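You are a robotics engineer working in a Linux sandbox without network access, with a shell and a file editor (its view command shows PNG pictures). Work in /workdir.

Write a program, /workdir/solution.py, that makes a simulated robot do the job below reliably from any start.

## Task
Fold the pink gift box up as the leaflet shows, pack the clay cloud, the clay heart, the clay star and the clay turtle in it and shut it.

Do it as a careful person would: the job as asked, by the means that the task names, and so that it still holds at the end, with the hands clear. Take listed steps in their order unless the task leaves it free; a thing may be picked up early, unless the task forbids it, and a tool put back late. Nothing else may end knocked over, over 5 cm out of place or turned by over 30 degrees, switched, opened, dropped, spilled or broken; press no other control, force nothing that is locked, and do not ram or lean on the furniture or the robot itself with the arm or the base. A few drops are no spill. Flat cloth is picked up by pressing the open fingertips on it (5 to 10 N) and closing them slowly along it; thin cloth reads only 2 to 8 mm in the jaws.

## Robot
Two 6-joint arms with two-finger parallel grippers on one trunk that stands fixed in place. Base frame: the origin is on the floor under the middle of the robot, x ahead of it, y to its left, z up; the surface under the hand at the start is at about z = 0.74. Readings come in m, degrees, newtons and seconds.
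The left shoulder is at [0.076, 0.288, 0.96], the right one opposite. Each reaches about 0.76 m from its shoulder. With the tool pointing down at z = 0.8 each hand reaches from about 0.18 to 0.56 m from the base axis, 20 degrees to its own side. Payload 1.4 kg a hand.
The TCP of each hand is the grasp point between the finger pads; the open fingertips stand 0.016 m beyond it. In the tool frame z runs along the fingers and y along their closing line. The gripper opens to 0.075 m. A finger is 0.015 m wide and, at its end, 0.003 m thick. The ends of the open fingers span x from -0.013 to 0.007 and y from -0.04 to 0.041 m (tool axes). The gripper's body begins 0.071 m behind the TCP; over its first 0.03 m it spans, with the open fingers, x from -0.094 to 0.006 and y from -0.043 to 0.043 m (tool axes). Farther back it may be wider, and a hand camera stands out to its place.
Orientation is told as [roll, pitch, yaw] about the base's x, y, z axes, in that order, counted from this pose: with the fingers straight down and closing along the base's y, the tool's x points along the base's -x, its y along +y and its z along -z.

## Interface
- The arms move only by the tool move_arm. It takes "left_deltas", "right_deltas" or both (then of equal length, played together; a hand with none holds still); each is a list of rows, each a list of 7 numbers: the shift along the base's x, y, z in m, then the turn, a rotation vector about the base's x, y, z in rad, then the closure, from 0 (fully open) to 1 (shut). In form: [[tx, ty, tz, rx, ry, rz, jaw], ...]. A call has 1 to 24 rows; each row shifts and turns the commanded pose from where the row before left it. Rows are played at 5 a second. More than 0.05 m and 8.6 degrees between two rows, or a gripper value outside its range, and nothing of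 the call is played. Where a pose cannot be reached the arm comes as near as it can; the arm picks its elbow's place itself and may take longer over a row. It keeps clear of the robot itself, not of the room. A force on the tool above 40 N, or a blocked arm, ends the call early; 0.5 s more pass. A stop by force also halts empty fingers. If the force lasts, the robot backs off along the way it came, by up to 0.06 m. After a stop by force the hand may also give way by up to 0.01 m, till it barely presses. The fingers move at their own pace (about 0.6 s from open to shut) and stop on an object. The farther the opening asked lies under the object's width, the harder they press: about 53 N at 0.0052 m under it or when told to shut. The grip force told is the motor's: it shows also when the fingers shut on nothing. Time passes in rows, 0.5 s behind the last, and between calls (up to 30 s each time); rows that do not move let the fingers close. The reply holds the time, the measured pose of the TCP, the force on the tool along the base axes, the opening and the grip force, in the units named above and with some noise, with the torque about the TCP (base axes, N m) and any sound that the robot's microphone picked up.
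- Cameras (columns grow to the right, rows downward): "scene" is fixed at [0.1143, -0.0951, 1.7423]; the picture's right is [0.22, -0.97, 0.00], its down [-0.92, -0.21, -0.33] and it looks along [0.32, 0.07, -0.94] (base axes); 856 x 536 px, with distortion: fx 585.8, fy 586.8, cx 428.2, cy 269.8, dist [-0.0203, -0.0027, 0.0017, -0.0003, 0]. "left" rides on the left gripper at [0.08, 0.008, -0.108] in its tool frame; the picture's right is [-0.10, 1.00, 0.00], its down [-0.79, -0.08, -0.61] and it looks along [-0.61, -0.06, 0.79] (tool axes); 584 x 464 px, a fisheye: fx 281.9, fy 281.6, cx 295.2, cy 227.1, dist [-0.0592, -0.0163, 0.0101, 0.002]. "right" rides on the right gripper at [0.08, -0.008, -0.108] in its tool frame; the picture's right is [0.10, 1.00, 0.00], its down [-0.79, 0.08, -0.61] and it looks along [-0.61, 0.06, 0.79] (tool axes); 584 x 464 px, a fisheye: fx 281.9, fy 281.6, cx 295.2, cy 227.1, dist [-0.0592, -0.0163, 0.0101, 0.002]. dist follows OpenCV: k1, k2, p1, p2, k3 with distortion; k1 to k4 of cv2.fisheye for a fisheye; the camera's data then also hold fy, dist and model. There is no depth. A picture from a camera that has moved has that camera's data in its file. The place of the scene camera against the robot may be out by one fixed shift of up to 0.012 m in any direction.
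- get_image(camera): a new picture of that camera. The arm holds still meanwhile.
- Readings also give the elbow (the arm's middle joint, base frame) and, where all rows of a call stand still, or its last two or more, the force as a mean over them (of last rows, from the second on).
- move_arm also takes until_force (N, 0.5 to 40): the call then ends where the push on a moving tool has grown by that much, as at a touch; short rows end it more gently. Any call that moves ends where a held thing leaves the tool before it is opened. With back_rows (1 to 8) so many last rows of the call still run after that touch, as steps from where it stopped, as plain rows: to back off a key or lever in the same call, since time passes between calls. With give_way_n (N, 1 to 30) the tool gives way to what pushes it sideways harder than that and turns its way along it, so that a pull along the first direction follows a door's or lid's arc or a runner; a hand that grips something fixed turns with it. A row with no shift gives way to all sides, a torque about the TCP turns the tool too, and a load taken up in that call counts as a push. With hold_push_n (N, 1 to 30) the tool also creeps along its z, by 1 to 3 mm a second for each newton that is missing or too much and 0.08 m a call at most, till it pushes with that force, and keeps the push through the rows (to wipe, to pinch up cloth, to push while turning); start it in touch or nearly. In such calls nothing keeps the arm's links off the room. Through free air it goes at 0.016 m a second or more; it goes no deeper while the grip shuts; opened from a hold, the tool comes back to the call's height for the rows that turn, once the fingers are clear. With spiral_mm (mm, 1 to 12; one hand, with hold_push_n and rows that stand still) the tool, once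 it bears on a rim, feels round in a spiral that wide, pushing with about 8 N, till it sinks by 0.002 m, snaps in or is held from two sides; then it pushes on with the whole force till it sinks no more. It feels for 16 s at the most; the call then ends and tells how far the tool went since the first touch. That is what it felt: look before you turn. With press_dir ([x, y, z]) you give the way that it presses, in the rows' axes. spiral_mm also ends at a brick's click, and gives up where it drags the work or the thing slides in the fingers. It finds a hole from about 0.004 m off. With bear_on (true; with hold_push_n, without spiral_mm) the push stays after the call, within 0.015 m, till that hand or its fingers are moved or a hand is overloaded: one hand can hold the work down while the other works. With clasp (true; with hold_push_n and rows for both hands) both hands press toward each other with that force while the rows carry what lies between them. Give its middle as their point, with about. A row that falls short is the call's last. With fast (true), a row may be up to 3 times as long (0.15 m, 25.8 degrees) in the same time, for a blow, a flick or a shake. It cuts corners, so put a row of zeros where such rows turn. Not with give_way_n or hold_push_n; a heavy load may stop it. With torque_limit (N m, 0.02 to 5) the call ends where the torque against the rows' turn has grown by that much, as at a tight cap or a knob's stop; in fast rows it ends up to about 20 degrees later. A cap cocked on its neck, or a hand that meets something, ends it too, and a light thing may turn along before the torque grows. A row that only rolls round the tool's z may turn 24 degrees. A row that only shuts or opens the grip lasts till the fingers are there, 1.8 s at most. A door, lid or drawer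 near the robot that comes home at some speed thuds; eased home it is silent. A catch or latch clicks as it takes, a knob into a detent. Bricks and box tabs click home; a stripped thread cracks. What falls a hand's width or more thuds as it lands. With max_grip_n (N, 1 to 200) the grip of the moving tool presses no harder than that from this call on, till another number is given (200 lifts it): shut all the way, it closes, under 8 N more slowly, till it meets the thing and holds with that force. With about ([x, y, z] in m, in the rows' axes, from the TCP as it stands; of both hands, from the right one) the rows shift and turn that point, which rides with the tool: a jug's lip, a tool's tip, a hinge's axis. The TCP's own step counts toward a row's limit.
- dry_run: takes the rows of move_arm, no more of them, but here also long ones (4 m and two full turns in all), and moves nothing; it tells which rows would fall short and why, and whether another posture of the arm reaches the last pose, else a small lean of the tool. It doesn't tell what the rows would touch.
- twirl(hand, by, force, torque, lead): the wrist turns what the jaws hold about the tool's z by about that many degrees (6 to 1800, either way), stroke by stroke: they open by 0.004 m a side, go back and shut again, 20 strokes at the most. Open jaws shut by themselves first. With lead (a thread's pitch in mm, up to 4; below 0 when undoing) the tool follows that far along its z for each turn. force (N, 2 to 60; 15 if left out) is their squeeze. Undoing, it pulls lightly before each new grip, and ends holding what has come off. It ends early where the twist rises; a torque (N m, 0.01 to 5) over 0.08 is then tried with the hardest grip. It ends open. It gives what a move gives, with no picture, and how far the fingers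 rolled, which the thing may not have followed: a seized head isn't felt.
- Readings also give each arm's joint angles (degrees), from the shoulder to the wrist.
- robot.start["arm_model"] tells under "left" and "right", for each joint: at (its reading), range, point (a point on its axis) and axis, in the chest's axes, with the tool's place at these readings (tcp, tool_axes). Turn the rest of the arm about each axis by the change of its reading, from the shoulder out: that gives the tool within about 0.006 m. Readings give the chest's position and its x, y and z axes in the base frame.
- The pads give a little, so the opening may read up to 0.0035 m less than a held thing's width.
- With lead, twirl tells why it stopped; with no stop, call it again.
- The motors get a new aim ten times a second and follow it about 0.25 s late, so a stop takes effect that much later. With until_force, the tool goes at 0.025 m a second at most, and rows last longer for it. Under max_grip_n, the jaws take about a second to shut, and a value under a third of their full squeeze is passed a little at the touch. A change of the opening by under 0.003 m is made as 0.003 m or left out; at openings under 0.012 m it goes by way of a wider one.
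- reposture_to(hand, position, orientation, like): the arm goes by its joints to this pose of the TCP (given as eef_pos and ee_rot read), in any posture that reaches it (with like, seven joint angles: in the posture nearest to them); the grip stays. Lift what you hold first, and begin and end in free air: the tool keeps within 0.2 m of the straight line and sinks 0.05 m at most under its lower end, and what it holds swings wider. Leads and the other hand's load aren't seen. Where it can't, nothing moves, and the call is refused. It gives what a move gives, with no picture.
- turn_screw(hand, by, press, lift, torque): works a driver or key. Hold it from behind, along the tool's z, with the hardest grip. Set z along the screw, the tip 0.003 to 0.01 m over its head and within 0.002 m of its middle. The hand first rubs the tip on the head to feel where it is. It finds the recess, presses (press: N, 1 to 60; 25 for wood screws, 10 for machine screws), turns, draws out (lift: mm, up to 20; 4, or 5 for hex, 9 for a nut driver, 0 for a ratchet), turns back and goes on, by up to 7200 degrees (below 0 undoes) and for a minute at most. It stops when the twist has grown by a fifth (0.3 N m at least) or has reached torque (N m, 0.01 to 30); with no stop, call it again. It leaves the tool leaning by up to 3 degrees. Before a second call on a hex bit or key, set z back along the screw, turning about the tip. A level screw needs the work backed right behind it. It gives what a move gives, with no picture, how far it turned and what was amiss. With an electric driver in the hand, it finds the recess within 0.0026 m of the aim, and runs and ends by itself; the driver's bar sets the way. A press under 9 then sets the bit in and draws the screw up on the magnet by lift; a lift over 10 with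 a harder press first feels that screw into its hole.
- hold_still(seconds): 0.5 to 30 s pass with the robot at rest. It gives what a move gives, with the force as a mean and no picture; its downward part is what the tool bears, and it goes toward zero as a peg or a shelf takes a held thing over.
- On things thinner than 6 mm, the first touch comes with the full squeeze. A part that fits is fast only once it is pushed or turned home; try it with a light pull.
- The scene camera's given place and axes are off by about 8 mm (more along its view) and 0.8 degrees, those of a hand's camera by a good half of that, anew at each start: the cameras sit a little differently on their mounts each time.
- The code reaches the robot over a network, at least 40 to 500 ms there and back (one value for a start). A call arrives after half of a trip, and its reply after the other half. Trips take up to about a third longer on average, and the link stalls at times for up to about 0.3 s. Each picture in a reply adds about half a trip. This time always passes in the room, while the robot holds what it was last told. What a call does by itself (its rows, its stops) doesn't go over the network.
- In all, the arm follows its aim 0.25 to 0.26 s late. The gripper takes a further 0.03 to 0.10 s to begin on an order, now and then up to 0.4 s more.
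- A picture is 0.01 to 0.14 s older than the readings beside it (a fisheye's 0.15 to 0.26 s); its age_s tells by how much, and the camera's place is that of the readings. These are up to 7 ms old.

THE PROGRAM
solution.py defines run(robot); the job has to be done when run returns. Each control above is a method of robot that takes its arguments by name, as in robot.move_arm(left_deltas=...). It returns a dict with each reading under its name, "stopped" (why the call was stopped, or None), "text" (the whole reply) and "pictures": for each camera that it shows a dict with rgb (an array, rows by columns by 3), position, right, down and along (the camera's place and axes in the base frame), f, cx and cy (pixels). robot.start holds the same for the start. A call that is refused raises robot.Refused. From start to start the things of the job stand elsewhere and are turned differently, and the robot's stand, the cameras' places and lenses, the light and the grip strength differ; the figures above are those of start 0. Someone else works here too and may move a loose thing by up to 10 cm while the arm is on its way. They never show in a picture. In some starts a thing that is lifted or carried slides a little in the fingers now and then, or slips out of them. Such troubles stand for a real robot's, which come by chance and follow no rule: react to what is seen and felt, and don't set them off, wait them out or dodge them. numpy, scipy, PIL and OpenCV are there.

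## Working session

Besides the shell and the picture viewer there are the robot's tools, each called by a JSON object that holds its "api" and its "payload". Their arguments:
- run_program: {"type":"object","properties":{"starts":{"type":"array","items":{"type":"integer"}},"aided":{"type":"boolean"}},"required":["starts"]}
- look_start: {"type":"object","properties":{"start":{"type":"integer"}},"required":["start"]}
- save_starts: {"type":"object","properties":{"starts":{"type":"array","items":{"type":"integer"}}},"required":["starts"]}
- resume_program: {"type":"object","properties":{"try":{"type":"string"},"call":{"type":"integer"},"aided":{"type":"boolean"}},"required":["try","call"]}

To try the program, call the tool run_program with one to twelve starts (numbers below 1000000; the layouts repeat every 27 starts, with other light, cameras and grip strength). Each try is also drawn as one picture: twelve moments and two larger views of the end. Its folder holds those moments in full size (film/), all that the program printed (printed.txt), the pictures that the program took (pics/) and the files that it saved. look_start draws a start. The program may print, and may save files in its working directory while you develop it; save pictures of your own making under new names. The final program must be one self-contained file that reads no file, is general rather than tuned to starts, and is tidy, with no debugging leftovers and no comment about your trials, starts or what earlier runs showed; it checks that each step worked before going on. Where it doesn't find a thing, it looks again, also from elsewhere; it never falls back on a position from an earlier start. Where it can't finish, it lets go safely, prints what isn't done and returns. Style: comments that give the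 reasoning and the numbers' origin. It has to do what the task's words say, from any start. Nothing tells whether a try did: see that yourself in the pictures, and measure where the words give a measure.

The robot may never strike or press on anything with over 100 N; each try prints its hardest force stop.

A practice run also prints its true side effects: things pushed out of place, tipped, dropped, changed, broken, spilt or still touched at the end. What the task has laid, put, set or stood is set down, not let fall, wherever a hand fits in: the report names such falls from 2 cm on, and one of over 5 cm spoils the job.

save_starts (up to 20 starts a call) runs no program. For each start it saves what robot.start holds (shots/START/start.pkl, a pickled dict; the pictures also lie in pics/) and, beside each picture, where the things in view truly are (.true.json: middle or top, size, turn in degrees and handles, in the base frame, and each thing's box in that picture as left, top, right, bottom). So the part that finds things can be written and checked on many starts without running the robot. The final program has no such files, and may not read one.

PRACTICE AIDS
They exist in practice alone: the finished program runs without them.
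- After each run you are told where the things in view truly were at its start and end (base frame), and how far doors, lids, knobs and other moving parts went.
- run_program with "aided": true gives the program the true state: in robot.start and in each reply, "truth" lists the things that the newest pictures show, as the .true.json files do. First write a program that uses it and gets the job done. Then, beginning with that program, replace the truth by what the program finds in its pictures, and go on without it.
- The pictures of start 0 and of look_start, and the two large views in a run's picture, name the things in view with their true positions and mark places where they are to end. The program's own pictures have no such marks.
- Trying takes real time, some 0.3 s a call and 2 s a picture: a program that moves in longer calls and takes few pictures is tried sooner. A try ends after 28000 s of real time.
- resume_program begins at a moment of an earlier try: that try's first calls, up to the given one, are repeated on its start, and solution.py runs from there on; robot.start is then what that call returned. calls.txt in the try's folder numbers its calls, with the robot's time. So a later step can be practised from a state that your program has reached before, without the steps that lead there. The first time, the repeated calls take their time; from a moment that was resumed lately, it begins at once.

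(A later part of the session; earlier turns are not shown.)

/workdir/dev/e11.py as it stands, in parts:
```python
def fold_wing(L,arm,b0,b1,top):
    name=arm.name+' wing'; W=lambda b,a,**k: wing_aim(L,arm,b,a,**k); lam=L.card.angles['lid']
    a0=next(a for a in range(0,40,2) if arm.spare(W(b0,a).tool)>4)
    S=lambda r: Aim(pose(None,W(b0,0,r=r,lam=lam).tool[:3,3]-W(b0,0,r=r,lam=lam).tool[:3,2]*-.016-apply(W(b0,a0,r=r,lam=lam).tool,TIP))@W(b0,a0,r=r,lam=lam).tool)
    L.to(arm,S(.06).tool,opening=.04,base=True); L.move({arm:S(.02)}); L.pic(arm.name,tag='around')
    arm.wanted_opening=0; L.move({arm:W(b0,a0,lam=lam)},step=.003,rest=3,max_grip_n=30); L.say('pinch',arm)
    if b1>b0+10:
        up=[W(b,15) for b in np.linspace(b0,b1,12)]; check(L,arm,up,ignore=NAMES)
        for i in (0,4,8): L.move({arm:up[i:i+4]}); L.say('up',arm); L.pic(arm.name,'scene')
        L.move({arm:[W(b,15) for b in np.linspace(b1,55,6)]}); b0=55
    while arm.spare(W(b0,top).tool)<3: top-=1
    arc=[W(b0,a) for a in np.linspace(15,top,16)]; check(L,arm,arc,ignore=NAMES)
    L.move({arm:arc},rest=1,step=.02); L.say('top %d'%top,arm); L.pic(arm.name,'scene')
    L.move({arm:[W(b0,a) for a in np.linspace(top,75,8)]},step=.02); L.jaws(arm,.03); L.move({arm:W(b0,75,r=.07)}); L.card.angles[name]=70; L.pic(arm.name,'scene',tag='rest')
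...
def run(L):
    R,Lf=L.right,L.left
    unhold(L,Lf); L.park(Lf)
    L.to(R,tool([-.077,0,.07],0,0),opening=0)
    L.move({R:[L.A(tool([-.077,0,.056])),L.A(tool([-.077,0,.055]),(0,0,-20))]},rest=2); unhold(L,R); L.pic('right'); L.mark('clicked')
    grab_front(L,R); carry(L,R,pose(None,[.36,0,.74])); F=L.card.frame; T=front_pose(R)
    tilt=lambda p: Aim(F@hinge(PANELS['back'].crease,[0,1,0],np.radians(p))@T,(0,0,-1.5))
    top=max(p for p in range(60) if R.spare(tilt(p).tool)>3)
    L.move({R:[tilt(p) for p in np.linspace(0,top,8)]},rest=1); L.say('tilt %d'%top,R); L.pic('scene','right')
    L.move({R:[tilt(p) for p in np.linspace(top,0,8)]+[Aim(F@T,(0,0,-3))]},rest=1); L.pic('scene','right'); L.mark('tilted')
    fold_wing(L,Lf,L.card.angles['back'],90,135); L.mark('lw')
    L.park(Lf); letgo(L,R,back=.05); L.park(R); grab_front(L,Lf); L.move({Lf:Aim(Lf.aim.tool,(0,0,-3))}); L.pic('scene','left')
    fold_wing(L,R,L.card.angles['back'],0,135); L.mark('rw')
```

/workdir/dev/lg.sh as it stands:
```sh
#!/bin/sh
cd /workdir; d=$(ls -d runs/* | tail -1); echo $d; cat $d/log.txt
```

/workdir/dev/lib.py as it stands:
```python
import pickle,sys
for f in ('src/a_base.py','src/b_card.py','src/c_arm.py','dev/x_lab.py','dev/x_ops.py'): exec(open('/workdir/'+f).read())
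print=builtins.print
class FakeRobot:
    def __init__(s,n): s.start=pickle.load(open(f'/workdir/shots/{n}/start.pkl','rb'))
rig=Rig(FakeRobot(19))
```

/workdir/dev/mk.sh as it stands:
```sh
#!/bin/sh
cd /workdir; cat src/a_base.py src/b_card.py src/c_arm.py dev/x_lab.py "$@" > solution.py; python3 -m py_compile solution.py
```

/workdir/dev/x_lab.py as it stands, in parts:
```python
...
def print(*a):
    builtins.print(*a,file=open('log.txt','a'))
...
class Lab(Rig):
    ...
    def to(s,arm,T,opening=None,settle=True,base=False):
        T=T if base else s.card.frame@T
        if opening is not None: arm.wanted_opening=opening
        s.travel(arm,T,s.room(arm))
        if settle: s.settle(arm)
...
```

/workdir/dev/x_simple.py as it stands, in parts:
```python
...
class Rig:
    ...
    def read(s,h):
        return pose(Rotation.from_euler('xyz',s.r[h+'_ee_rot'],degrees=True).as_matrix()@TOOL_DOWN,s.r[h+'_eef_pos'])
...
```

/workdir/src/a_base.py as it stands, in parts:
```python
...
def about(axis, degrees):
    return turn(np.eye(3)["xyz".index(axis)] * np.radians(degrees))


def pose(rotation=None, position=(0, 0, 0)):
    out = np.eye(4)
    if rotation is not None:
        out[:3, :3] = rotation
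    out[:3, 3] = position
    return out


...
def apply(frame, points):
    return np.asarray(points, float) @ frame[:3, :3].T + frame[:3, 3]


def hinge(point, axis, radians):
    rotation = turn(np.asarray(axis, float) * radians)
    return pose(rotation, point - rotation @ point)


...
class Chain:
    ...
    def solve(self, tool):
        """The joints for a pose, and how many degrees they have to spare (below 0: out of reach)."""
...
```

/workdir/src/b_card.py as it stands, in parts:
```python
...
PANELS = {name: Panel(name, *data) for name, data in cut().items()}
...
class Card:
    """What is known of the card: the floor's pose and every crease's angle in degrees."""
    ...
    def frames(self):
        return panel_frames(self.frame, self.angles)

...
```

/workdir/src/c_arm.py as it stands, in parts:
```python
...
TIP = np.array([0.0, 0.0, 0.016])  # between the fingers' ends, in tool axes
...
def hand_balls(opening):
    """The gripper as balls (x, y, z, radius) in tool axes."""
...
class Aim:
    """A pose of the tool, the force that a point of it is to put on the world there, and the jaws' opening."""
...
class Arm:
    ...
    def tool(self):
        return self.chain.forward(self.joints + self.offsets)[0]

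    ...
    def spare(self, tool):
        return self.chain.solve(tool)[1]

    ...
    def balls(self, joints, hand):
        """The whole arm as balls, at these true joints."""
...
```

View /workdir/start0/pics/000_scene.png

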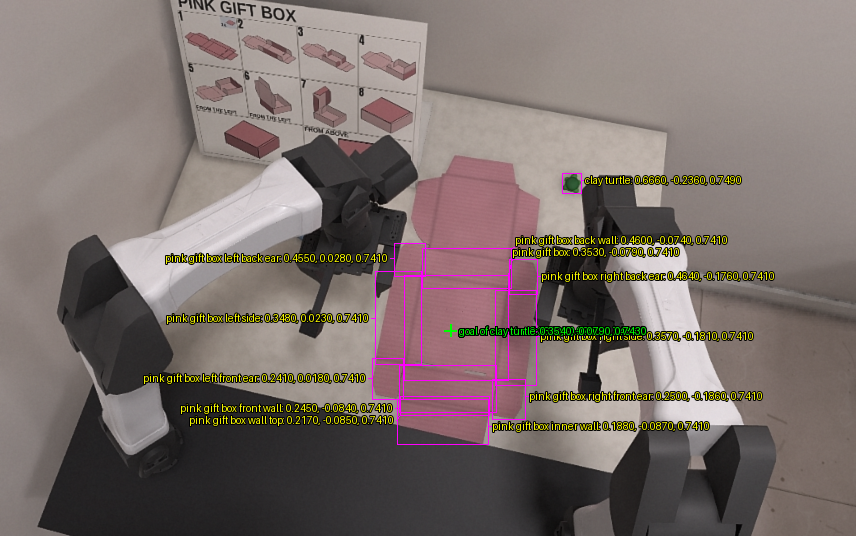

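View /workdir/pics/leaf.png

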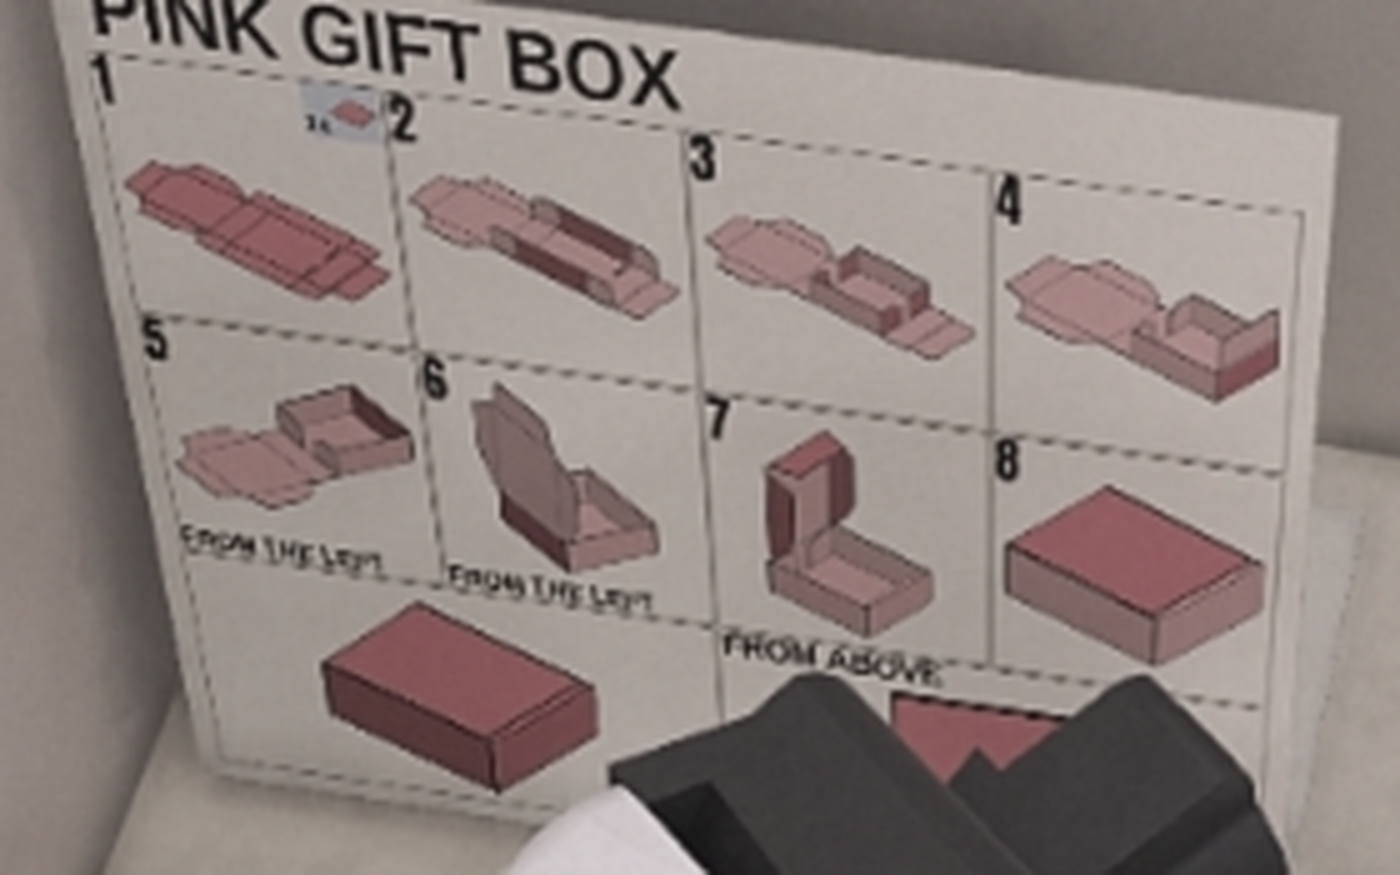

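```bash
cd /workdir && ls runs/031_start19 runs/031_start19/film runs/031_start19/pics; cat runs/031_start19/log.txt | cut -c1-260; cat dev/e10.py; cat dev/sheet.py
```

```text
runs/031_start19:
calls.txt
film
film.png
log.pkl
log.txt
pics
printed.txt
solution.py

runs/031_start19/film:
00_625s.png
01_625s.png
02_649s.png
03_649s.png
04_649s.png
05_649s.png
06_678s.png
07_678s.png
08_678s.png
09_678s.png
10_680s.png
11_680s.png

runs/031_start19/pics:
424_scene.json
424_scene.png
433_right.json
433_right.png
435_right.json
435_right.png
437_right.json
437_right.png
439_right.json
439_right.png
441_right.json
441_right.png
443_scene.json
443_scene.png
444_left.json
444_left.png
445_right.json
445_right.png
press 4 374 r tip [-76.1  -1.1  57.8] off [-0.1 -1.1  2.8] [ 0.1 -0.4  0.1] F [-0.3, -0.3, 6.1] op 0.0 spare 28 {'card': 3}
  pic  375 {'box': ([0.455, 0.0, 0.742], -2.0, 0), 'rim': 78.3, 'inner': 100.7}
   !! 376 {'heard': 'click, click'}
press 8 376 r tip [-75.6  -1.4  56.6] off [ 0.4 -1.4  1.6] [-0.  -0.4  0.1] F [-1.7, -0.2, 10.7] op 0.0 spare 28 {'card': 2}
  pic  377 {'box': ([0.455, 0.0, 0.742], -2.0, 0), 'rim': 80.6, 'inner': 98.5}
press 14 378 r tip [-75.9  -1.7  55.7] off [ 0.1 -1.7  0.7] [-0.1 -0.4  0.1] F [-3.0, -1.4, 15.3] op 0.0 spare 28 {'card': 1}
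  pic  379 {'box': ([0.455, 0.0, 0.742], -2.0, 0)}
press 22 380 r tip [-75.6  -2.3  53.7] off [ 0.4 -2.3 -1.3] [-0.3 -0.3 -0. ] F [0.6, 0.1, 22.9] op 0.0 spare 28 {'card': -1}
  pic  381 {'box': ([0.455, 0.0, 0.742], -2.0, 0), 'rim': 88.4, 'inner': 90.8}
press 30 382 r tip [-78.2  -4.7  47.8] off [-2.2 -4.7 -7.2] [-1.1  0.4  0. ] F [-0.6, 0.1, 30.0] op 0.0 spare 28 {'card': -2}
  pic  383 {'box': ([0.455, 0.0, 0.742], -2.0, 0), 'rim': 89.2, 'inner': 90.0}
clock: 675.1
left_eef_pos: [0.3681, 0.2441, 1.0206]
left_ee_rot: [-19.5, -20.5, 0.7]
left_contact_force: [2.0, 0.3, 1.0]
left_mean force: [1.81, 0.45, 0.8]
left_torque: [-0.02, -0.02, -0.03]
left_opening: 0.0
left_gripper_force: 44.5
left_joint angles: [0.1, -0.7, 0.0, 98.1, 61.8, 70.8, 0.8]
left_elbow: [0.077, 0.2999, 1.2239]
right_eef_pos: [0.3758, -0.0029, 0.802]
right_ee_rot: [-1.0, 1.8, -2.8]
right_contact_force: [-0.6, 0.1, 30.0]
right_mean force: [-0.7, -0.51, 29.54]
right_torque: [0.02, -0.04, -0.04]
right_opening: 0.0
right_gripper_force: 40.1
right_joint angles: [39.2, 53.8, 0.0, 67.4, 60.9, 89.5, 41.9]
right_elbow: [0.2412, -0.1529, 1.1158]
right joints allow a turn about the tool's z of: [70.0, -160.0]
chest position: [-0.0004, 0.0, 0.96]
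chest axes: [[1.0, 0.0, 0.0004], [0.0, 1.0, 0.0], [-0.0004, 0.0, 1.0]]
Traceback (most recent call last):
  File "solution.py", line 635, in g
    try: f(L)
         ~^^^
  File "solution.py", line 759, in run
    unhold(L,R); L.to(R,tool([0,0,.1],0,0),opening=.075); L.pic('right'); L.to(R,tool([-.06,0,.1],90,10)); L.pic('right'); L.mark('front')
                 ~~~~^^^^^^^^^^^^^^^^^^^^^^^^^^^^^^^^^^^
  File "solution.py", line 611, in to
    s.travel(arm,T,s.room(arm))
    ~~~~~~~~^^^^^^^^^^^^^^^^^^^
  File "solution.py", line 516, in travel
    raise Trouble(f"the {arm.name} hand cannot reach that far")
<run_path>.Trouble: the right hand cannot reach that far

  pic fail 387 {'box': ([0.455, 0.0, 0.742], -2.0, 0)}
@lab('030_start19','front')
def run(L):
    R,Lf=L.right,L.left
    unhold(L,Lf); L.park(Lf)
    L.to(R,tool([-.076,0,.07],0,0),opening=0)
    L.move({R:L.A(tool([-.076,0,.056]))})
    for N in (4,8,14,22,30):
        L.move({R:L.A(tool([-.076,0,.055]),(0,0,-N))},rest=2); L.say('press %d'%N,R); L.pic('right')
    print(L.robot.last['text'])
    unhold(L,R); L.to(R,tool([0,0,.1],0,0),opening=.075); L.pic('right'); L.to(R,tool([-.06,0,.1],90,10)); L.pic('right'); L.mark('front')
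import sys,glob
from PIL import Image, ImageDraw
# usage: sheet.py out cols width files...
out,cols,w=sys.argv[1],int(sys.argv[2]),int(sys.argv[3]); fs=sys.argv[4:]
ims=[Image.open(f).convert('RGB') for f in fs]; ims=[i.resize((w,int(w*i.height/i.width)),Image.LANCZOS) for i in ims]
h=max(i.height for i in ims); W=Image.new('RGB',(w*cols,h*((len(ims)+cols-1)//cols)))
for k,i in enumerate(ims):
    ImageDraw.Draw(i).text((2,2),fs[k].split('/')[-1],fill=(255,255,0)); W.paste(i,((k%cols)*w,(k//cols)*h))
W.save(out,quality=88)
```

```bash
cd /workdir && python3 - <<'E'
s=open('dev/e11.py').read()
old=s[s.index("    a0=next("):s.index("    L.to(arm,S(.06)")]
new='''    Sa=lambda r,a0: Aim(pose(None,apply(W(b0,0,r=r,lam=lam).tool,TIP)-apply(W(b0,a0,r=r,lam=lam).tool,TIP))@W(b0,a0,r=r,lam=lam).tool)
    a0=next(a for a in range(0,60,2) if min(arm.spare(Sa(r,a).tool) for r in (.02,.055))>3); S=lambda r: Sa(r,a0); print('a0',a0)
'''
s=s.replace(old,new).replace("S(.06)","S(.055)").replace("[.36,0,.74]","[.345,0,.74]")
open('dev/e11.py','w').write(s)
E
dev/mk.sh dev/x_ops.py dev/e11.py && python3 dev/dry.py back=17
```

```text
resume 030_start19 call 366
MARK clicked 372
MARK tilted 382
a0 12
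check left {'table': 36, 'card': 1000, 'things': 1000, 'stand': 18, 'arm': 143, 'spare': 2} None
check left {'table': 57, 'card': 1000, 'things': 1000, 'stand': 36, 'arm': 27, 'spare': 3} None
MARK lw 407
a0 12
check right {'table': 36, 'card': 1000, 'things': 1000, 'stand': 18, 'arm': 141, 'spare': 4} None
MARK rw 431

time 97
```

{"api": "resume_program", "payload": {"try": "030_start19", "call": 366, "aided": true}}

```text
start 19: the program ran to its end; ended at 704 s after 28 calls; force stops 0; side effects: giftbox front is still touched; giftbox inner is still touched; picture: runs/032_start19/film.png
truly, at the start (base frame, m): pink gift box middle [0.35, 0.018, 0.741], turned -93.0 degrees; clay cloud middle [0.424, 0.207, 0.749], turned -146.0 degrees; pink gift box inside top [0.352, 0.018, 0.743], turned -93.0 degrees; clay heart middle [0.338, 0.32, 0.749], turned 172.0 degrees; clay star middle [0.479, -0.173, 0.749], turned -18.0 degrees; clay turtle middle [0.369, -0.171, 0.749], turned 141.0 degrees; pink gift box left side middle [0.356, 0.12, 0.741], turned to -0.0 degrees (shut 90.0, open 0.0); pink gift box left back ear middle [0.462, 0.114, 0.741], turned to 0.0 degrees (shut 90.0, open 0.0); pink gift box left front ear middle [0.249, 0.126, 0.741], turned to -0.0 degrees (shut 90.0, open 0.0); pink gift box back wall middle [0.457, 0.012, 0.741], turned to -0.0 degrees (shut 90.0, open 0.0); pink gift box front wall middle [0.243, 0.025, 0.741], turned to -0.0 degrees (shut 90.0, open 0.0); pink gift box wall top middle [0.214, 0.026, 0.741], turned to -0.0 degrees (shut 90.0, open 0.0); pink gift box left lid wing middle [0.567, 0.097, 0.741], turned to 0.0 degrees (shut 90.0, open 0.0); pink gift box inner wall middle [0.185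, 0.028, 0.741], turned to 0.0 degrees (shut 90.0, open 0.0); pink gift box right side middle [0.344, -0.084, 0.741], turned to -0.0 degrees (shut 90.0, open 0.0); pink gift box lid middle [0.559, 0.006, 0.741], turned to 0.0 degrees (shut 90.0, open 0.0)
truly, at the end (base frame, m): pink gift box middle [0.342, -0.003, 0.741], turned -91.0 degrees; clay cloud middle [0.424, 0.207, 0.749], turned -146.0 degrees; pink gift box inside top [0.343, -0.003, 0.743], turned -91.0 degrees; clay heart middle [0.338, 0.32, 0.749], turned 172.0 degrees; clay star middle [0.479, -0.173, 0.749], turned -18.0 degrees; clay turtle middle [0.369, -0.171, 0.749], turned 141.0 degrees; pink gift box inner wall middle [0.267, -0.001, 0.768], turned to 93.9 degrees (shut 90.0, open 0.0); pink gift box front wall middle [0.26, -0.001, 0.767], turned to 89.9 degrees (shut 90.0, open 0.0); pink gift box wall top middle [0.264, -0.001, 0.793], turned to 86.6 degrees (shut 90.0, open 0.0); pink gift box left front ear middle [0.264, 0.047, 0.768], turned to 89.6 degrees (shut 90.0, open 0.0); pink gift box right side middle [0.34, -0.079, 0.767], turned to 89.1 degrees (shut 90.0, open 0.0); pink gift box left side middle [0.344, 0.074, 0.767], turned to 89.0 degrees (shut 90.0, open 0.0); pink gift box right back ear middle [0.425, -0.053, 0.767], turned to 78.1 degrees (shut 90.0, open 0.0); pink gift box left back ear middle [0.429, 0.045, 0.767], turned to 73.9 degrees (shut 90.0, open 0.0); pink gift box back wall middle [0.449, -0.005, 0.742], turned to 0.1 degrees (shut 90.0, open 0.0); pink gift box lid middle [0.55, -0.007, 0.751], turned to 7.3 degrees (shut 90.0, open 0.0)
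truly, parts that move: pink gift box left side turns from 90 (shut) to 0 (open) degrees: -0 at the start, -0 to 89.1 on the way, 89 at the end; pink gift box left back ear turns from 90 (shut) to 0 (open) degrees: 0 at the start, 0 to 75.5 on the way, 73.9 at the end; pink gift box left front ear turns from 90 (shut) to 0 (open) degrees: -0 at the start, -0 to 90 on the way, 89.6 at the end; pink gift box back wall turns from 90 (shut) to 0 (open) degrees: -0 at the start, -0 to 14.5 on the way, 0.1 at the end; pink gift box front wall turns from 90 (shut) to 0 (open) degrees: -0 at the start, -0 to 90.5 on the way, 89.9 at the end; pink gift box wall top turns from 90 (shut) to 0 (open) degrees: -0 at the start, -0 to 88.1 on the way, 86.6 at the end; pink gift box left lid wing turns from 90 (shut) to 0 (open) degrees: 0 at the start, 0 to 0.1 on the way, 0.1 at the end; pink gift box inner wall turns from 90 (shut) to 0 (open) degrees: 0 at the start, 0 to 106.2 on the way, 93.9 at the end
```

```bash
cd /workdir && dev/lg.sh | cut -c1-260; ls runs/032_start19/pics/*.png
```

```text
runs/032_start19
   !! 373 {'heard': 'click, click'}
  pic  375 {'box': ([0.455, 0.0, 0.742], -2.0, 0), 'rim': 88.1, 'inner': 91.1, 'right side': 89.1, 'left side': 89.1}
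MARK clicked 375
front 384 r tip [-83.1 -28.2  27.8] off [-5.1 -2.9 -3.9] [-0.7  0.7 -0.1] F [0.5, 0.7, 0.9] op 8.9 spare 58 {'card': -5}
tilt 45 386 r tip [ -8.7 -26.9 146.2] off [ 1.1 -1.6 10.6] [ 0.1 -2.8  1.5] F [-5.8, -1.7, 5.4] op 9.1 spare 4 {}
  pic  388 {'box': ([0.382, 0.005, 0.815], 0.0, 39), 'inner': 92.4, 'front': 90.5, 'left back ear': 75.2, 'back': 14.3, 'lid': 25.0}
  pic  391 {'box': ([0.342, -0.003, 0.741], -1.0, 0), 'inner': 93.9, 'rim': 86.6, 'left back ear': 73.9, 'back': 0.1, 'lid': 7.3}
MARK tilted 391
Traceback (most recent call last):
  File "solution.py", line 635, in g
    try: f(L)
         ~^^^
  File "solution.py", line 787, in run
    fold_wing(L,Lf,L.card.angles['back'],90,135); L.mark('lw')
    ~~~~~~~~~^^^^^^^^^^^^^^^^^^^^^^^^^^^^^^^^^^^
  File "solution.py", line 765, in fold_wing
    a0=next(a for a in range(0,60,2) if min(arm.spare(Sa(r,a).tool) for r in (.02,.055))>3); S=lambda r: Sa(r,a0); print('a0',a0)
StopIteration

  pic fail 394 {'box': ([0.342, -0.003, 0.741], -1.0, 0)}
runs/032_start19/pics/425_scene.png
runs/032_start19/pics/434_right.png
runs/032_start19/pics/447_scene.png
runs/032_start19/pics/448_right.png
runs/032_start19/pics/450_scene.png
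runs/032_start19/pics/451_right.png
runs/032_start19/pics/452_scene.png
runs/032_start19/pics/453_left.png
runs/032_start19/pics/454_right.png
```

```bash
cd /workdir && python3 dev/sheet.py pics/s.jpg 2 700 runs/032_start19/pics/{447_scene,448_right,450_scene,451_right}.png
```

```text
(no output)
```

View /workdir/pics/s.jpg

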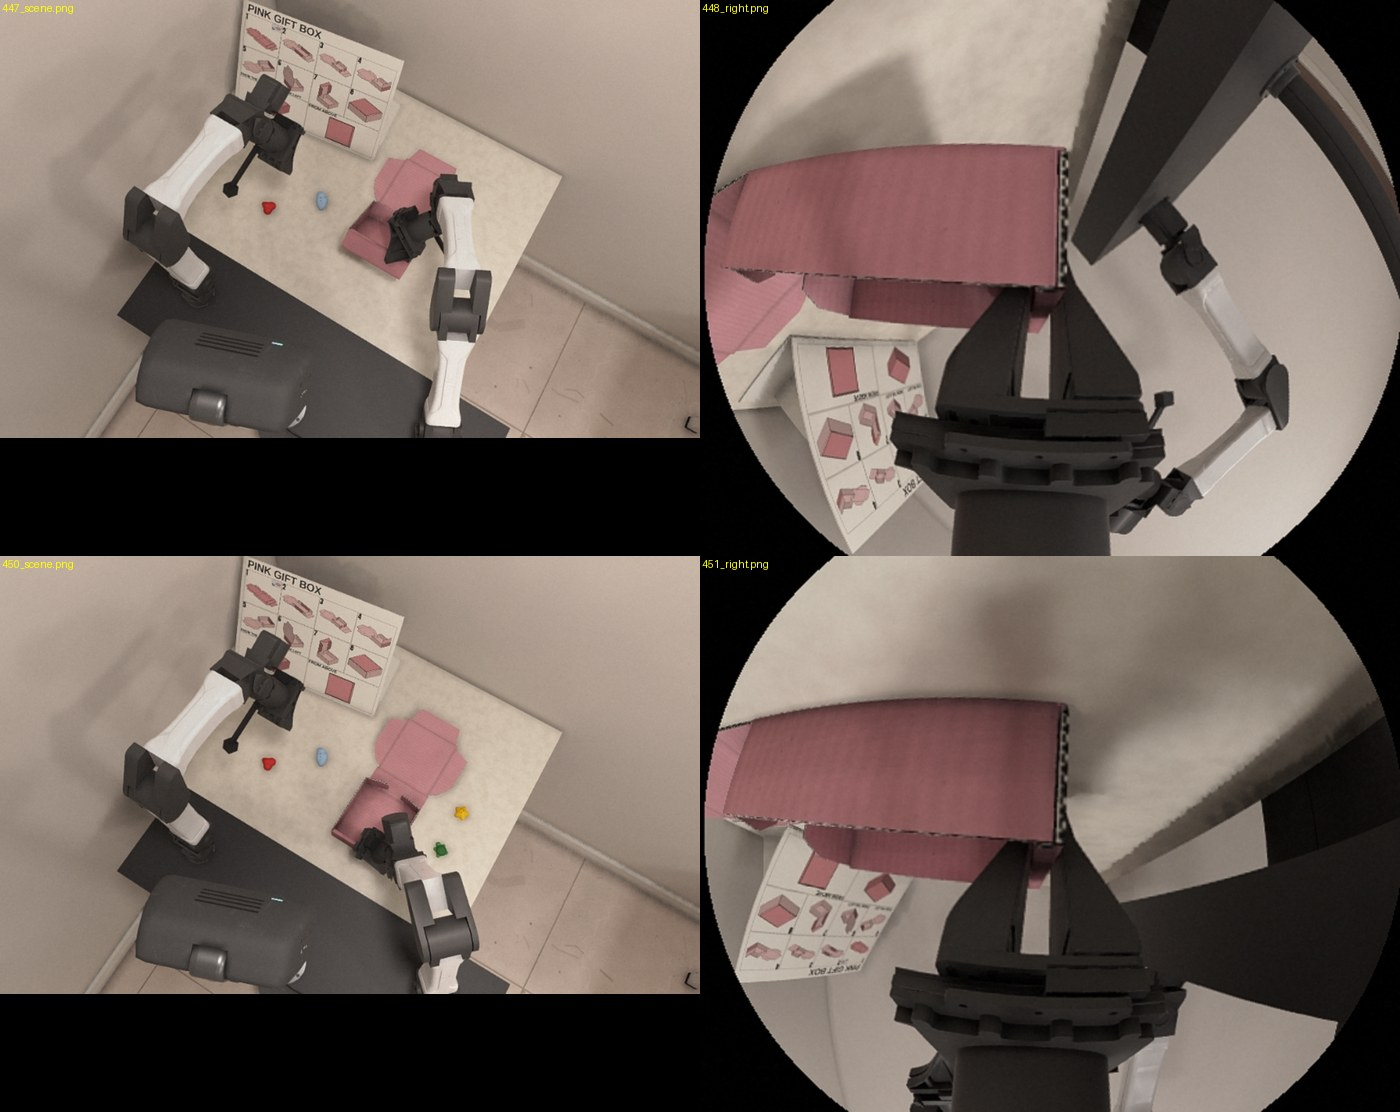

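```bash
cd /workdir
cat > dev/t11.py <<'E'
exec(open('/workdir/dev/lib.py').read())
def grip(card,name,s,r,psi,flip):
    # tool in the panel's plane; psi=0 from the free edge, >0: body toward +along
    p=PANELS[name]; F=card.frames()[name]; al=np.array([1.,0,0]) if 'wing' in name else np.array([0,1.,0])
    back=p.outward*np.cos(np.radians(psi))+al*np.sin(np.radians(psi)); z=-back
    X=flip*(al*np.cos(np.radians(psi))-p.outward*np.sin(np.radians(psi)))
    R=np.column_stack([X,np.cross(z,X),z]); pt=p.crease+r*p.outward+s*al
    return F@pose(R,pt-R@TIP)
if __name__=='__main__':
  arm=rig.right; res=[]
  A=[0,20,50,80,110,140,150,160]
  for lam in (5,45):
    G={(n,psi,fl):[grip(Card(np.eye(4),{'back':50,'lid':lam,n:a}),n,.25,.028,psi,fl) for a in A] for n in ('left wing','right wing') for psi in (20,35,50,65) for fl in (1,-1)}
    for X in (.32,.38,.44,.5):
      for Y in (-.15,-.07,0,.08,.15):
        for d in range(-180,181,20):
            B=pose(about('z',d),[X,Y,.74]); out=[]
            for n in ('left wing','right wing'):
                best=(-99,)
                for k,Ts in G.items():
                    if k[0]!=n: continue
                    sp=99
                    for i in (0,7,3,5,1,2,4,6):
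                        sp=min(sp,arm.spare(B@Ts[i]))
                        if sp<best[0]: break
                    best=max(best,(round(sp),k[1],k[2]))
                out.append(best)
            res.append((min(out[0][0],out[1][0]),lam,X,Y,d,out))
  res.sort(reverse=True)
  for r in res[:25]: print(r)
  for i in (0,1):
    print('single',i)
    for r in sorted(res,key=lambda r:-r[5][i][0])[:12]: print(r)
  pickle.dump(res,open('/tmp/res11.pkl','wb'))
E
time python3 dev/t11.py; python3 -c "
exec(open('/workdir/dev/lib.py').read())
print(rig.right.chain.foot,np.degrees(rig.right.chain.low),np.degrees(rig.right.chain.high),rig.right.chain.shoulder,abs(rig.right.chain.links),rig.right.chain.wrist)"
```

```text
(35, 5, 0.5, -0.15, -160, [(35, 65, 1), (36, 65, 1)])
(34, 5, 0.44, 0, -140, [(34, 65, 1), (35, 65, 1)])
(33, 5, 0.32, 0.08, -120, [(33, 65, 1), (37, 65, 1)])
(32, 5, 0.32, 0.15, -120, [(32, 65, 1), (32, 65, 1)])
(31, 5, 0.38, 0, -140, [(35, 65, 1), (31, 65, 1)])
(29, 5, 0.44, -0.07, -140, [(29, 65, 1), (33, 65, 1)])
(28, 5, 0.5, -0.07, -160, [(36, 65, 1), (28, 65, 1)])
(28, 5, 0.44, 0.08, -140, [(33, 65, 1), (28, 65, 1)])
(28, 5, 0.44, -0.07, -160, [(29, 65, 1), (28, 65, 1)])
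(27, 5, 0.5, 0, -140, [(27, 65, 1), (33, 65, 1)])
(27, 5, 0.44, -0.15, -160, [(29, 65, 1), (27, 65, 1)])
(26, 5, 0.38, 0.15, -120, [(26, 65, 1), (31, 65, 1)])
(26, 5, 0.38, 0.08, -120, [(26, 65, 1), (37, 65, 1)])
(26, 5, 0.38, 0.08, -140, [(37, 65, 1), (26, 65, 1)])
(25, 5, 0.5, 0.08, -140, [(26, 65, 1), (25, 65, 1)])
(23, 5, 0.5, -0.07, -140, [(23, 65, 1), (33, 65, 1)])
(23, 5, 0.38, -0.07, -140, [(23, 65, 1), (29, 65, 1)])
(23, 5, 0.32, 0.08, -140, [(24, 65, 1), (23, 65, 1)])
(21, 5, 0.38, 0, -120, [(21, 65, 1), (21, 50, 1)])
(21, 5, 0.32, 0, -140, [(29, 65, 1), (21, 65, 1)])
(20, 5, 0.44, -0.15, -140, [(20, 65, 1), (22, 50, 1)])
(20, 5, 0.32, 0, -120, [(20, 65, 1), (27, 65, 1)])
(19, 5, 0.32, -0.07, -140, [(21, 65, 1), (19, 65, 1)])
(18, 5, 0.5, -0.15, 180, [(20, 65, 1), (18, 65, 1)])
(18, 5, 0.5, -0.15, -180, [(20, 65, 1), (18, 65, 1)])
single 0
(26, 5, 0.38, 0.08, -140, [(37, 65, 1), (26, 65, 1)])
(28, 5, 0.5, -0.07, -160, [(36, 65, 1), (28, 65, 1)])
(35, 5, 0.5, -0.15, -160, [(35, 65, 1), (36, 65, 1)])
(31, 5, 0.38, 0, -140, [(35, 65, 1), (31, 65, 1)])
(34, 5, 0.44, 0, -140, [(34, 65, 1), (35, 65, 1)])
(33, 5, 0.32, 0.08, -120, [(33, 65, 1), (37, 65, 1)])
(28, 5, 0.44, 0.08, -140, [(33, 65, 1), (28, 65, 1)])
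(17, 5, 0.5, 0, -160, [(33, 65, 1), (17, 65, 1)])
(32, 5, 0.32, 0.15, -120, [(32, 65, 1), (32, 65, 1)])
(13, 5, 0.38, 0.15, -140, [(31, 65, 1), (13, 65, 1)])
(29, 5, 0.44, -0.07, -140, [(29, 65, 1), (33, 65, 1)])
(28, 5, 0.44, -0.07, -160, [(29, 65, 1), (28, 65, 1)])
single 1
(33, 5, 0.32, 0.08, -120, [(33, 65, 1), (37, 65, 1)])
(26, 5, 0.38, 0.08, -120, [(26, 65, 1), (37, 65, 1)])
(35, 5, 0.5, -0.15, -160, [(35, 65, 1), (36, 65, 1)])
(34, 5, 0.44, 0, -140, [(34, 65, 1), (35, 65, 1)])
(29, 5, 0.44, -0.07, -140, [(29, 65, 1), (33, 65, 1)])
(27, 5, 0.5, 0, -140, [(27, 65, 1), (33, 65, 1)])
(23, 5, 0.5, -0.07, -140, [(23, 65, 1), (33, 65, 1)])
(32, 5, 0.32, 0.15, -120, [(32, 65, 1), (32, 65, 1)])
(15, 5, 0.44, 0.08, -120, [(15, 65, 1), (32, 65, 1)])
(31, 5, 0.38, 0, -140, [(35, 65, 1), (31, 65, 1)])
(26, 5, 0.38, 0.15, -120, [(26, 65, 1), (31, 65, 1)])
(23, 5, 0.38, -0.07, -140, [(23, 65, 1), (29, 65, 1)])
[ 0.0599 -0.3     0.    ] [-148.  -88.    2.  -88.    2. -118.] [173. 118. 175.  88. 178. 118.] (0.02000009831725713+0.96j) [0.26402764 0.25225332 0.07401473] [-0.04391371  0.00006732 -0.16628901]
real	0m3.313s
user	0m3.284s
sys	0m0.080s
```

```bash
cd /workdir && cat > dev/t12.py <<'E'
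exec(open('/workdir/dev/t11.py').read().split("if __name__")[0])
arm=rig.right; Lf=rig.left; res=[]
A=[0,30,60,90,115]; TA=(20,35,50,65,80)
G={(psi,fl):[[grip(Card(np.eye(4),{'back':t,'flap':a}),'flap',.03*np.sign(psi)*(abs(psi)>30),.022,psi,fl) for t in TA] for a in A] for psi in (-65,-50,-35,-15,0,15,35,50,65) for fl in (1,-1)}
hb=hand_balls(0.003)
def stand(q):
    b=arm.balls(q,hb); low=b[:,2]-b[:,3]<1.0
    return (np.maximum(b[:,0]-.18,b[:,2]-.93)-b[:,3])[low].min(initial=1)
for X in (.32,.38,.44,.5):
  for Y in (-.07,0,.08,.15):
    for d in range(-150,-40,15):
        B=pose(about('z',d),[X,Y,.74]); best=(-99,)
        hs=max((round(Lf.spare(B@tool([-.078,-.03,.028],y,l*np.sign(y),at=(.006,0)))),y,l) for y in (90,-90) for l in (0,15,30,40))
        for k,Ts in G.items():
            sp=99; ts=[]
            for row in Ts:
                s,t=max((arm.spare(B@T),t) for T,t in zip(row,TA)); sp=min(sp,s); ts.append(t)
                if sp<best[0]: break
            best=max(best,(round(sp),k,ts))
        res.append((best,X,Y,d,hs))
res.sort(reverse=True)
for r in res[:20]: print(r)
print()
for r in [r for r in res if r[3]<=-105][:14]: print(r)
E
time python3 dev/t12.py
```

```text
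((59, (-50, -1), [80, 80, 50, 35, 20]), 0.44, 0.15, -45, (53, 90, 15))
((59, (-50, -1), [65, 50, 35, 20, 20]), 0.5, 0.15, -60, (58, 90, 15))
((57, (-50, -1), [80, 80, 50, 35, 20]), 0.5, 0, -45, (38, -90, 30))
((56, (-50, -1), [80, 65, 35, 20, 20]), 0.5, 0.08, -60, (62, 90, 30))
((55, (-50, -1), [80, 65, 50, 20, 20]), 0.44, 0.15, -60, (54, 90, 15))
((52, (-50, -1), [80, 80, 50, 35, 20]), 0.5, -0.07, -45, (26, 90, 15))
((52, (-50, -1), [80, 80, 50, 20, 20]), 0.44, 0.08, -45, (49, 90, 0))
((52, (-50, -1), [80, 65, 35, 20, 20]), 0.38, 0.15, -45, (46, 90, 0))
((50, (-35, -1), [80, 50, 35, 20, 20]), 0.5, -0.07, -75, (55, 90, 30))
((50, (-35, -1), [65, 50, 20, 20, 20]), 0.44, 0.08, -60, (59, 90, 15))
((50, (-35, -1), [65, 50, 20, 20, 20]), 0.32, 0.15, -45, (38, -90, 40))
((50, (-50, -1), [80, 65, 35, 20, 20]), 0.5, 0, -60, (52, 90, 30))
((49, (-35, -1), [65, 50, 20, 20, 20]), 0.5, 0, -75, (65, 90, 30))
((49, (-35, -1), [65, 50, 20, 20, 20]), 0.38, 0.08, -60, (54, 90, 0))
((49, (-50, -1), [80, 80, 65, 35, 20]), 0.5, 0.08, -45, (47, 90, 15))
((49, (-50, -1), [80, 65, 50, 35, 20]), 0.38, 0.15, -60, (51, 90, 0))
((48, (-35, -1), [80, 80, 50, 20, 20]), 0.44, 0, -60, (51, 90, 15))
((48, (-35, -1), [80, 65, 35, 20, 20]), 0.32, 0.08, -45, (51, -90, 30))
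((48, (-50, -1), [80, 65, 50, 20, 20]), 0.5, 0.08, -75, (63, 90, 30))
((48, (-50, -1), [80, 65, 50, 20, 20]), 0.5, -0.07, -60, (42, 90, 40))

((37, (-15, -1), [50, 35, 35, 20, 20]), 0.38, -0.07, -105, (62, 90, 30))
((34, (-15, -1), [50, 35, 20, 20, 20]), 0.44, -0.07, -105, (75, 90, 30))
((34, (-35, -1), [80, 50, 50, 20, 20]), 0.5, -0.07, -105, (74, 90, 40))
((34, (-35, -1), [80, 50, 35, 20, 20]), 0.44, 0, -105, (62, 90, 30))
((33, (-35, -1), [65, 50, 35, 20, 20]), 0.5, 0, -105, (76, 90, 30))
((32, (-35, -1), [80, 50, 35, 20, 20]), 0.5, -0.07, -120, (73, 90, 40))
((31, (0, -1), [50, 35, 20, 20]), 0.44, -0.07, -120, (76, 90, 30))
((31, (-15, -1), [50, 50, 35, 20, 20]), 0.32, -0.07, -105, (61, 90, 15))
((31, (-35, -1), [80, 65, 35, 35, 20]), 0.38, 0, -105, (63, 90, 15))
((28, (50, 1), [80, 65, 35, 20, 20]), 0.32, 0.08, -150, (58, 90, 15))
((27, (-50, -1), [80, 50, 35, 20, 20]), 0.38, 0.08, -105, (55, 90, 15))
((26, (50, 1), [80, 65, 35, 20, 20]), 0.32, 0.15, -150, (52, 90, 15))
((26, (-50, 1), [65, 50, 35, 20, 20]), 0.44, 0, -120, (66, 90, 30))
((26, (-50, -1), [80, 65, 35, 20, 20]), 0.44, 0.08, -105, (62, 90, 15))
real	0m2.788s
user	0m2.822s
sys	0m0.095s
```

```bash
cd /workdir && cat > dev/t13.py <<'E'
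exec(open('/workdir/dev/t11.py').read().split("if __name__")[0])
arm=rig.right; Lf=rig.left; res=[]
hb=hand_balls(0.003)
def ok(T):
    q,s=arm.chain.solve(T)
    if s<0: return s
    b=arm.balls(q,hb); low=b[:,2]-b[:,3]<1.0
    return min(s,1000*(np.maximum(b[:,0]-.18,b[:,2]-.93)-b[:,3])[low].min(initial=1),1000*((b[:,2]-b[:,3]).min()-.74))
tilt=lambda p: hinge(np.array([-.083,0,0]),[0,-1,0],np.radians(p))
def path(n,psi,fl,phi):
    g=lambda F,b,a=0,back=0: grip(Card(F,{'back':b,n:a}),n,.25,.028,psi,fl)@pose(None,[0,0,-back])
    I=np.eye(4)
    return [g(tilt(phi),0,0,.04),g(tilt(phi),0),g(I,phi+5),g(I,92),g(I,70)]
def fold(n,psi,fl): return [grip(Card(np.eye(4),{'back':50,n:a}),n,.25,.028,psi,fl)@pose(None,[0,0,-b]) for a,b in ((0,.04),(160,0),(80,.04),(0,0),(40,0),(120,0))]
def worst(B,Ts,floor=-99):
    w=99
    for T in Ts:
        w=min(w,ok(B@T))
        if w<floor: break
    return round(w)
W=('left wing','right wing')
P={(n,psi,phi):path(n,psi,1,phi) for n in W for psi in (35,50,65) for phi in (15,25,35)}
Fo={(n,psi):fold(n,psi,1) for n in W for psi in (35,50,65)}
TA=(20,35,50,65)
G={(psi,fl):[[grip(Card(np.eye(4),{'back':t,'flap':a}),'flap',.03*np.sign(psi)*(abs(psi)>30),.022,psi,fl)@pose(None,[0,0,-b]) for t in ts] for a,b,ts in ((115,0,TA),(0,.04,(50,)),(0,0,(50,)),(60,0,TA),(60,.04,(50,)))] for psi in (-65,-50,-35,-15,0,15,35,50,65) for fl in (1,-1)}
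for X in (.38,.42,.46,.5):
  for Y in (-.1,-.05,0,.05,.1):
    for d in range(-160,-99,10):
        B=pose(about('z',d),[X,Y,.74])
        f=[max((worst(B,Ts),k[1]) for k,Ts in Fo.items() if k[0]==n) for n in W]
        if min(f)[0]<8: continue
        r=max((worst(B,Ts,0),k) for k,Ts in P.items())
        fl=max((round(min(max(ok(B@T) for T in row) for row in Ts)),k) for k,Ts in G.items())
        hs=max((round(min(Lf.spare(B@tilt(p)@tool([-.078,-.03,.028],y,l*np.sign(y),at=(.006,0))) for p in (0,r[1][2]))),y,l) for y in (90,-90) for l in (0,15,30,40))
        res.append((min(f[0][0],f[1][0],r[0],fl[0],hs[0]),X,Y,d,f,r,fl,hs))
res.sort(reverse=True)
for r in res[:20]: print(r)
E
time python3 dev/t13.py
```

```text
real	0m1.514s
user	0m1.590s
sys	0m0.076s
```

```bash
cd /workdir && sed -i 's/        if min(f)\[0\]<8: continue/        if min(f)[0]<-12: continue/' dev/t13.py && python3 dev/t13.py | head -12; cat > /tmp/a.py <<'E'
exec(open('/workdir/dev/t13.py').read().split("W=(")[0])
B=pose(about('z',-140),[.44,0,.74])
for T in fold('left wing',65,1):
    q,s=arm.chain.solve(B@T); print((B@T)[:3,3].round(3),np.degrees(q).round(),round(s),round(ok(B@T)))
E
python3 /tmp/a.py
```

```text
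(-12, 0.46, 0, -160, [(20, 65), (-12, 50)], (7, ('left wing', 35, 35)), (4, (50, -1)), (-12, -90, 30))
(-14, 0.46, -0.1, -160, [(22, 65), (-12, 35)], (-1, ('right wing', 50, 25)), (-2, (15, -1)), (-14, 90, 40))
[ 0.349 -0.238  0.909] [-15.  15. 120.  46.  44.  26.] 42 42
[ 0.32  -0.152  0.889] [ 52.  -4. 142.  16. 119. -57.] 33 28
[ 0.351 -0.18   0.942] [ 19.   7. 105.  55.  81. -11.] 33 33
[ 0.356 -0.21   0.882] [ -9.  18. 124.  33.  44.  34.] 42 42
[ 0.364 -0.192  0.896] [  4.  16. 110.  46.  61.   9.] 42 42
[ 0.34  -0.155  0.901] [ 37.   4. 121.  37. 101. -30.] 51 51
```

```bash
cd /workdir && cat > /tmp/a.py <<'E'
exec(open('/workdir/dev/t13.py').read().split("W=(")[0])
for B in (pose(about('z',-140),[.44,0,.74]),pose(about('z',-140),[.5,0.05,.74])):
 for n in ('left wing','right wing'):
  for T in fold(n,65,1):
    q,s=arm.chain.solve(B@T); b=arm.balls(q,hb); d=np.maximum(b[:,0]-.18,b[:,2]-.93)-b[:,3]; d[b[:,2]-b[:,3]>1]=1
    print(n,(B@T)[:3,3].round(3),np.degrees(q).round(),round(s),round(ok(B@T)),b[d.argmin()].round(3))
E
python3 /tmp/a.py; cat dev/t9.py | head -30; tail -30 runs/026_start19/log.txt | cut -c1-200
```

```text
left wing [ 0.349 -0.238  0.909] [-15.  15. 120.  46.  44.  26.] 42 42 [ 0.262 -0.272  1.015  0.022]
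left wing [ 0.32  -0.152  0.889] [ 52.  -4. 142.  16. 119. -57.] 33 28 [ 0.242 -0.109  0.974  0.034]
left wing [ 0.351 -0.18   0.942] [ 19.   7. 105.  55.  81. -11.] 33 33 [ 0.34  -0.178  1.003  0.013]
left wing [ 0.356 -0.21   0.882] [ -9.  18. 124.  33.  44.  34.] 42 42 [ 0.269 -0.244  0.987  0.022]
left wing [ 0.364 -0.192  0.896] [  4.  16. 110.  46.  61.   9.] 42 42 [ 0.27  -0.241  0.989  0.022]
left wing [ 0.34  -0.155  0.901] [ 37.   4. 121.  37. 101. -30.] 51 51 [ 0.267 -0.236  0.99   0.022]
right wing [ 0.19  -0.048  0.909] [ 91.  10. 127.  41. 136. -31.] 42 -30 [ 0.15  -0.016  0.908  0.008]
right wing [ 0.269 -0.092  0.889] [ 22.  -1. 139.  20.  58.  50.] 36 36 [ 0.178 -0.133  0.988  0.022]
right wing [ 0.248 -0.056  0.942] [ 56.   5. 107.  54.  98.   6.] 34 34 [ 0.231 -0.05   0.984  0.01 ]
right wing [ 0.219 -0.046  0.882] [ 85.  13. 131.  28. 135. -39.] 43 -52 [0.141 0.007 0.891 0.013]
right wing [ 0.237 -0.042  0.896] [ 72.  12. 115.  43. 118. -14.] 45 4 [ 0.196 -0.033  0.942  0.013]
right wing [ 0.27  -0.071  0.901] [ 37.   4. 120.  38.  77.  25.] 50 38 [ 0.178 -0.13   0.99   0.022]
left wing [ 0.409 -0.188  0.909] [ -4.  23. 110.  38.  45.  41.] 43 43 [ 0.322 -0.222  1.015  0.022]
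left wing [ 0.38  -0.102  0.889] [ 49.  12. 125.  16. 118. -59.] 50 50 [ 0.27  -0.059  1.014  0.034]
left wing [ 0.411 -0.13   0.942] [23. 23. 84. 59. 82. -7.] 29 29 [ 0.4   -0.128  1.003  0.013]
left wing [ 0.416 -0.16   0.882] [  0.  26. 112.  27.  46.  47.] 44 44 [ 0.329 -0.194  0.987  0.022]
left wing [ 0.424 -0.142  0.896] [11. 29. 93. 48. 62. 16.] 40 40 [ 0.33  -0.191  0.989  0.022]
left wing [ 0.4   -0.105  0.901] [ 38.  20. 101.  41. 102. -30.] 47 47 [ 0.327 -0.186  0.99   0.022]
right wing [0.25  0.002 0.909] [ 81.  18. 116.  32. 134. -46.] 44 -21 [0.142 0.053 0.925 0.016]
right wing [ 0.329 -0.042  0.889] [ 26.  14. 123.  19.  60.  54.] 52 36 [ 0.238 -0.083  0.988  0.022]
right wing [ 0.308 -0.006  0.942] [53. 22. 87. 57. 97.  3.] 31 31 [0.286 0.001 1.    0.013]
right wing [0.279 0.004 0.882] [ 76.  22. 119.  22. 133. -52.] 45 -25 [0.171 0.055 0.897 0.016]
right wing [0.297 0.008 0.896] [ 66.  25.  98.  44. 117. -21.] 44 34 [0.245 0.053 0.998 0.034]
right wing [ 0.33  -0.021  0.901] [ 38.  20. 101.  42.  77.  25.] 46 38 [ 0.238 -0.08   0.99   0.022]
import os; os.environ['OMP_NUM_THREADS']='1'
exec(open('/workdir/dev/lib.py').read())
A,S=pickle.load(open('/tmp/probe.pkl','rb')); R,Lf=rig.right,rig.left
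def links(arm,T):
    _,(s,e,w,c),_=arm.chain.forward(arm.chain.solve(T)[0]); return np.vstack([np.linspace(e,w,5)[2:],np.linspace(w,c,3)[1:]])
kind=np.r_[0,0,1,2,2]
TL=np.array([a[0] for a in A]);TR=np.array([a[1] for a in A]); TS=np.array([s[0] for s in S])
KL=np.array([links(Lf,T) for T in TL]);KR=np.array([links(R,T) for T in TR]);KS=np.array([links(R,T) for T in TS])
def balls(T,K,x,n):
    h=x[:4*n].reshape(n,4); h=np.vstack([h,h*[1,-1,1,1]])
    return np.concatenate([np.einsum('nij,kj->nki',T[:,:3,:3],h[:,:3])+T[:,None,:3,3],K],1),np.r_[h[:,3],x[4*n:4*n+3][kind]]
def f(x,n,show=False):
    a,r=balls(TL,KL,x,n); b,_=balls(TR,KR,x,n)
    d=np.sqrt(np.maximum((a*a).sum(-1)[:,:,None]+(b*b).sum(-1)[:,None]-2*a@b.transpose(0,2,1),0))-r[:,None]-r
    if show: print(np.bincount(np.r_[np.unravel_index(d.reshape(len(d),-1).argmin(1),d.shape[1:])].ravel()))
    return d.min((1,2))*1000
rng=np.random.default_rng(0)
n=6; best=None
x0=np.array([[0,.04,.005,.012],[-.02,.045,-.04,.02],[-.08,.06,-.085,.02],[-.01,.06,-.085,.02],[-.044,0.001,-.12,.04],[-.05,.045,-.065,.02]])
for k in range(12):
    x=np.r_[(x0+rng.normal(0,.008,x0.shape)*(k>0)).ravel(),.03,.04,.04] if k<6 else best.x+rng.normal(0,.006,len(best.x))
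    s=least_squares(f,x,args=(n,),loss='soft_l1',f_scale=2,x_scale=.01,max_nfev=40)
    if best is None or s.cost<best.cost: best=s
print(n,round(best.cost),(best.x[:4*n].reshape(n,4)*1000).round().tolist(),(best.x[4*n:]*1000).round(),np.percentile(f(best.x,n,True),[0,5,25,50,75,95,100]).round(1))
b,r=balls(TS,KS,best.x,n)
g=lambda p:(np.hypot(np.maximum(b[...,0]-p[0],0),np.maximum(abs(b[...,2]-p[1])-p[2],0))-r-p[3]).min(1)*1000
s=least_squares(g,[.15,.9,.01,.01],loss='soft_l1',f_scale=2,x_scale=.01); print('  stand',s.x.round(3),np.percentile(s.fun,[0,5,25,50,75,95,100]).round(1))
right hand would fall short: row 18, 19, 20, 21, 22, 23, 24 (row 18: the arm would meet the other arm; short by 0.008 m and 0.0 degrees; another posture of the arm reaches the last pose)
right hand would fall short: row 22, 23, 24 (row 22: the arm would meet the other arm; short by 0.004 m and 0.0 degrees; another posture of the arm reaches the last pose)
every row is in reach
right hand would fall short: row 17, 18, 19, 20, 21, 22, 23, 24 (row 17: the arm would meet the other arm; short by 0.007 m and 0.0 degrees; another posture of the arm reaches the last pose)
right hand would fall short: row 20, 21, 22, 23, 24 (row 20: the arm would meet the other arm; short by 0.009 m and 0.0 degrees; another posture of the arm reaches the last pose)
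```

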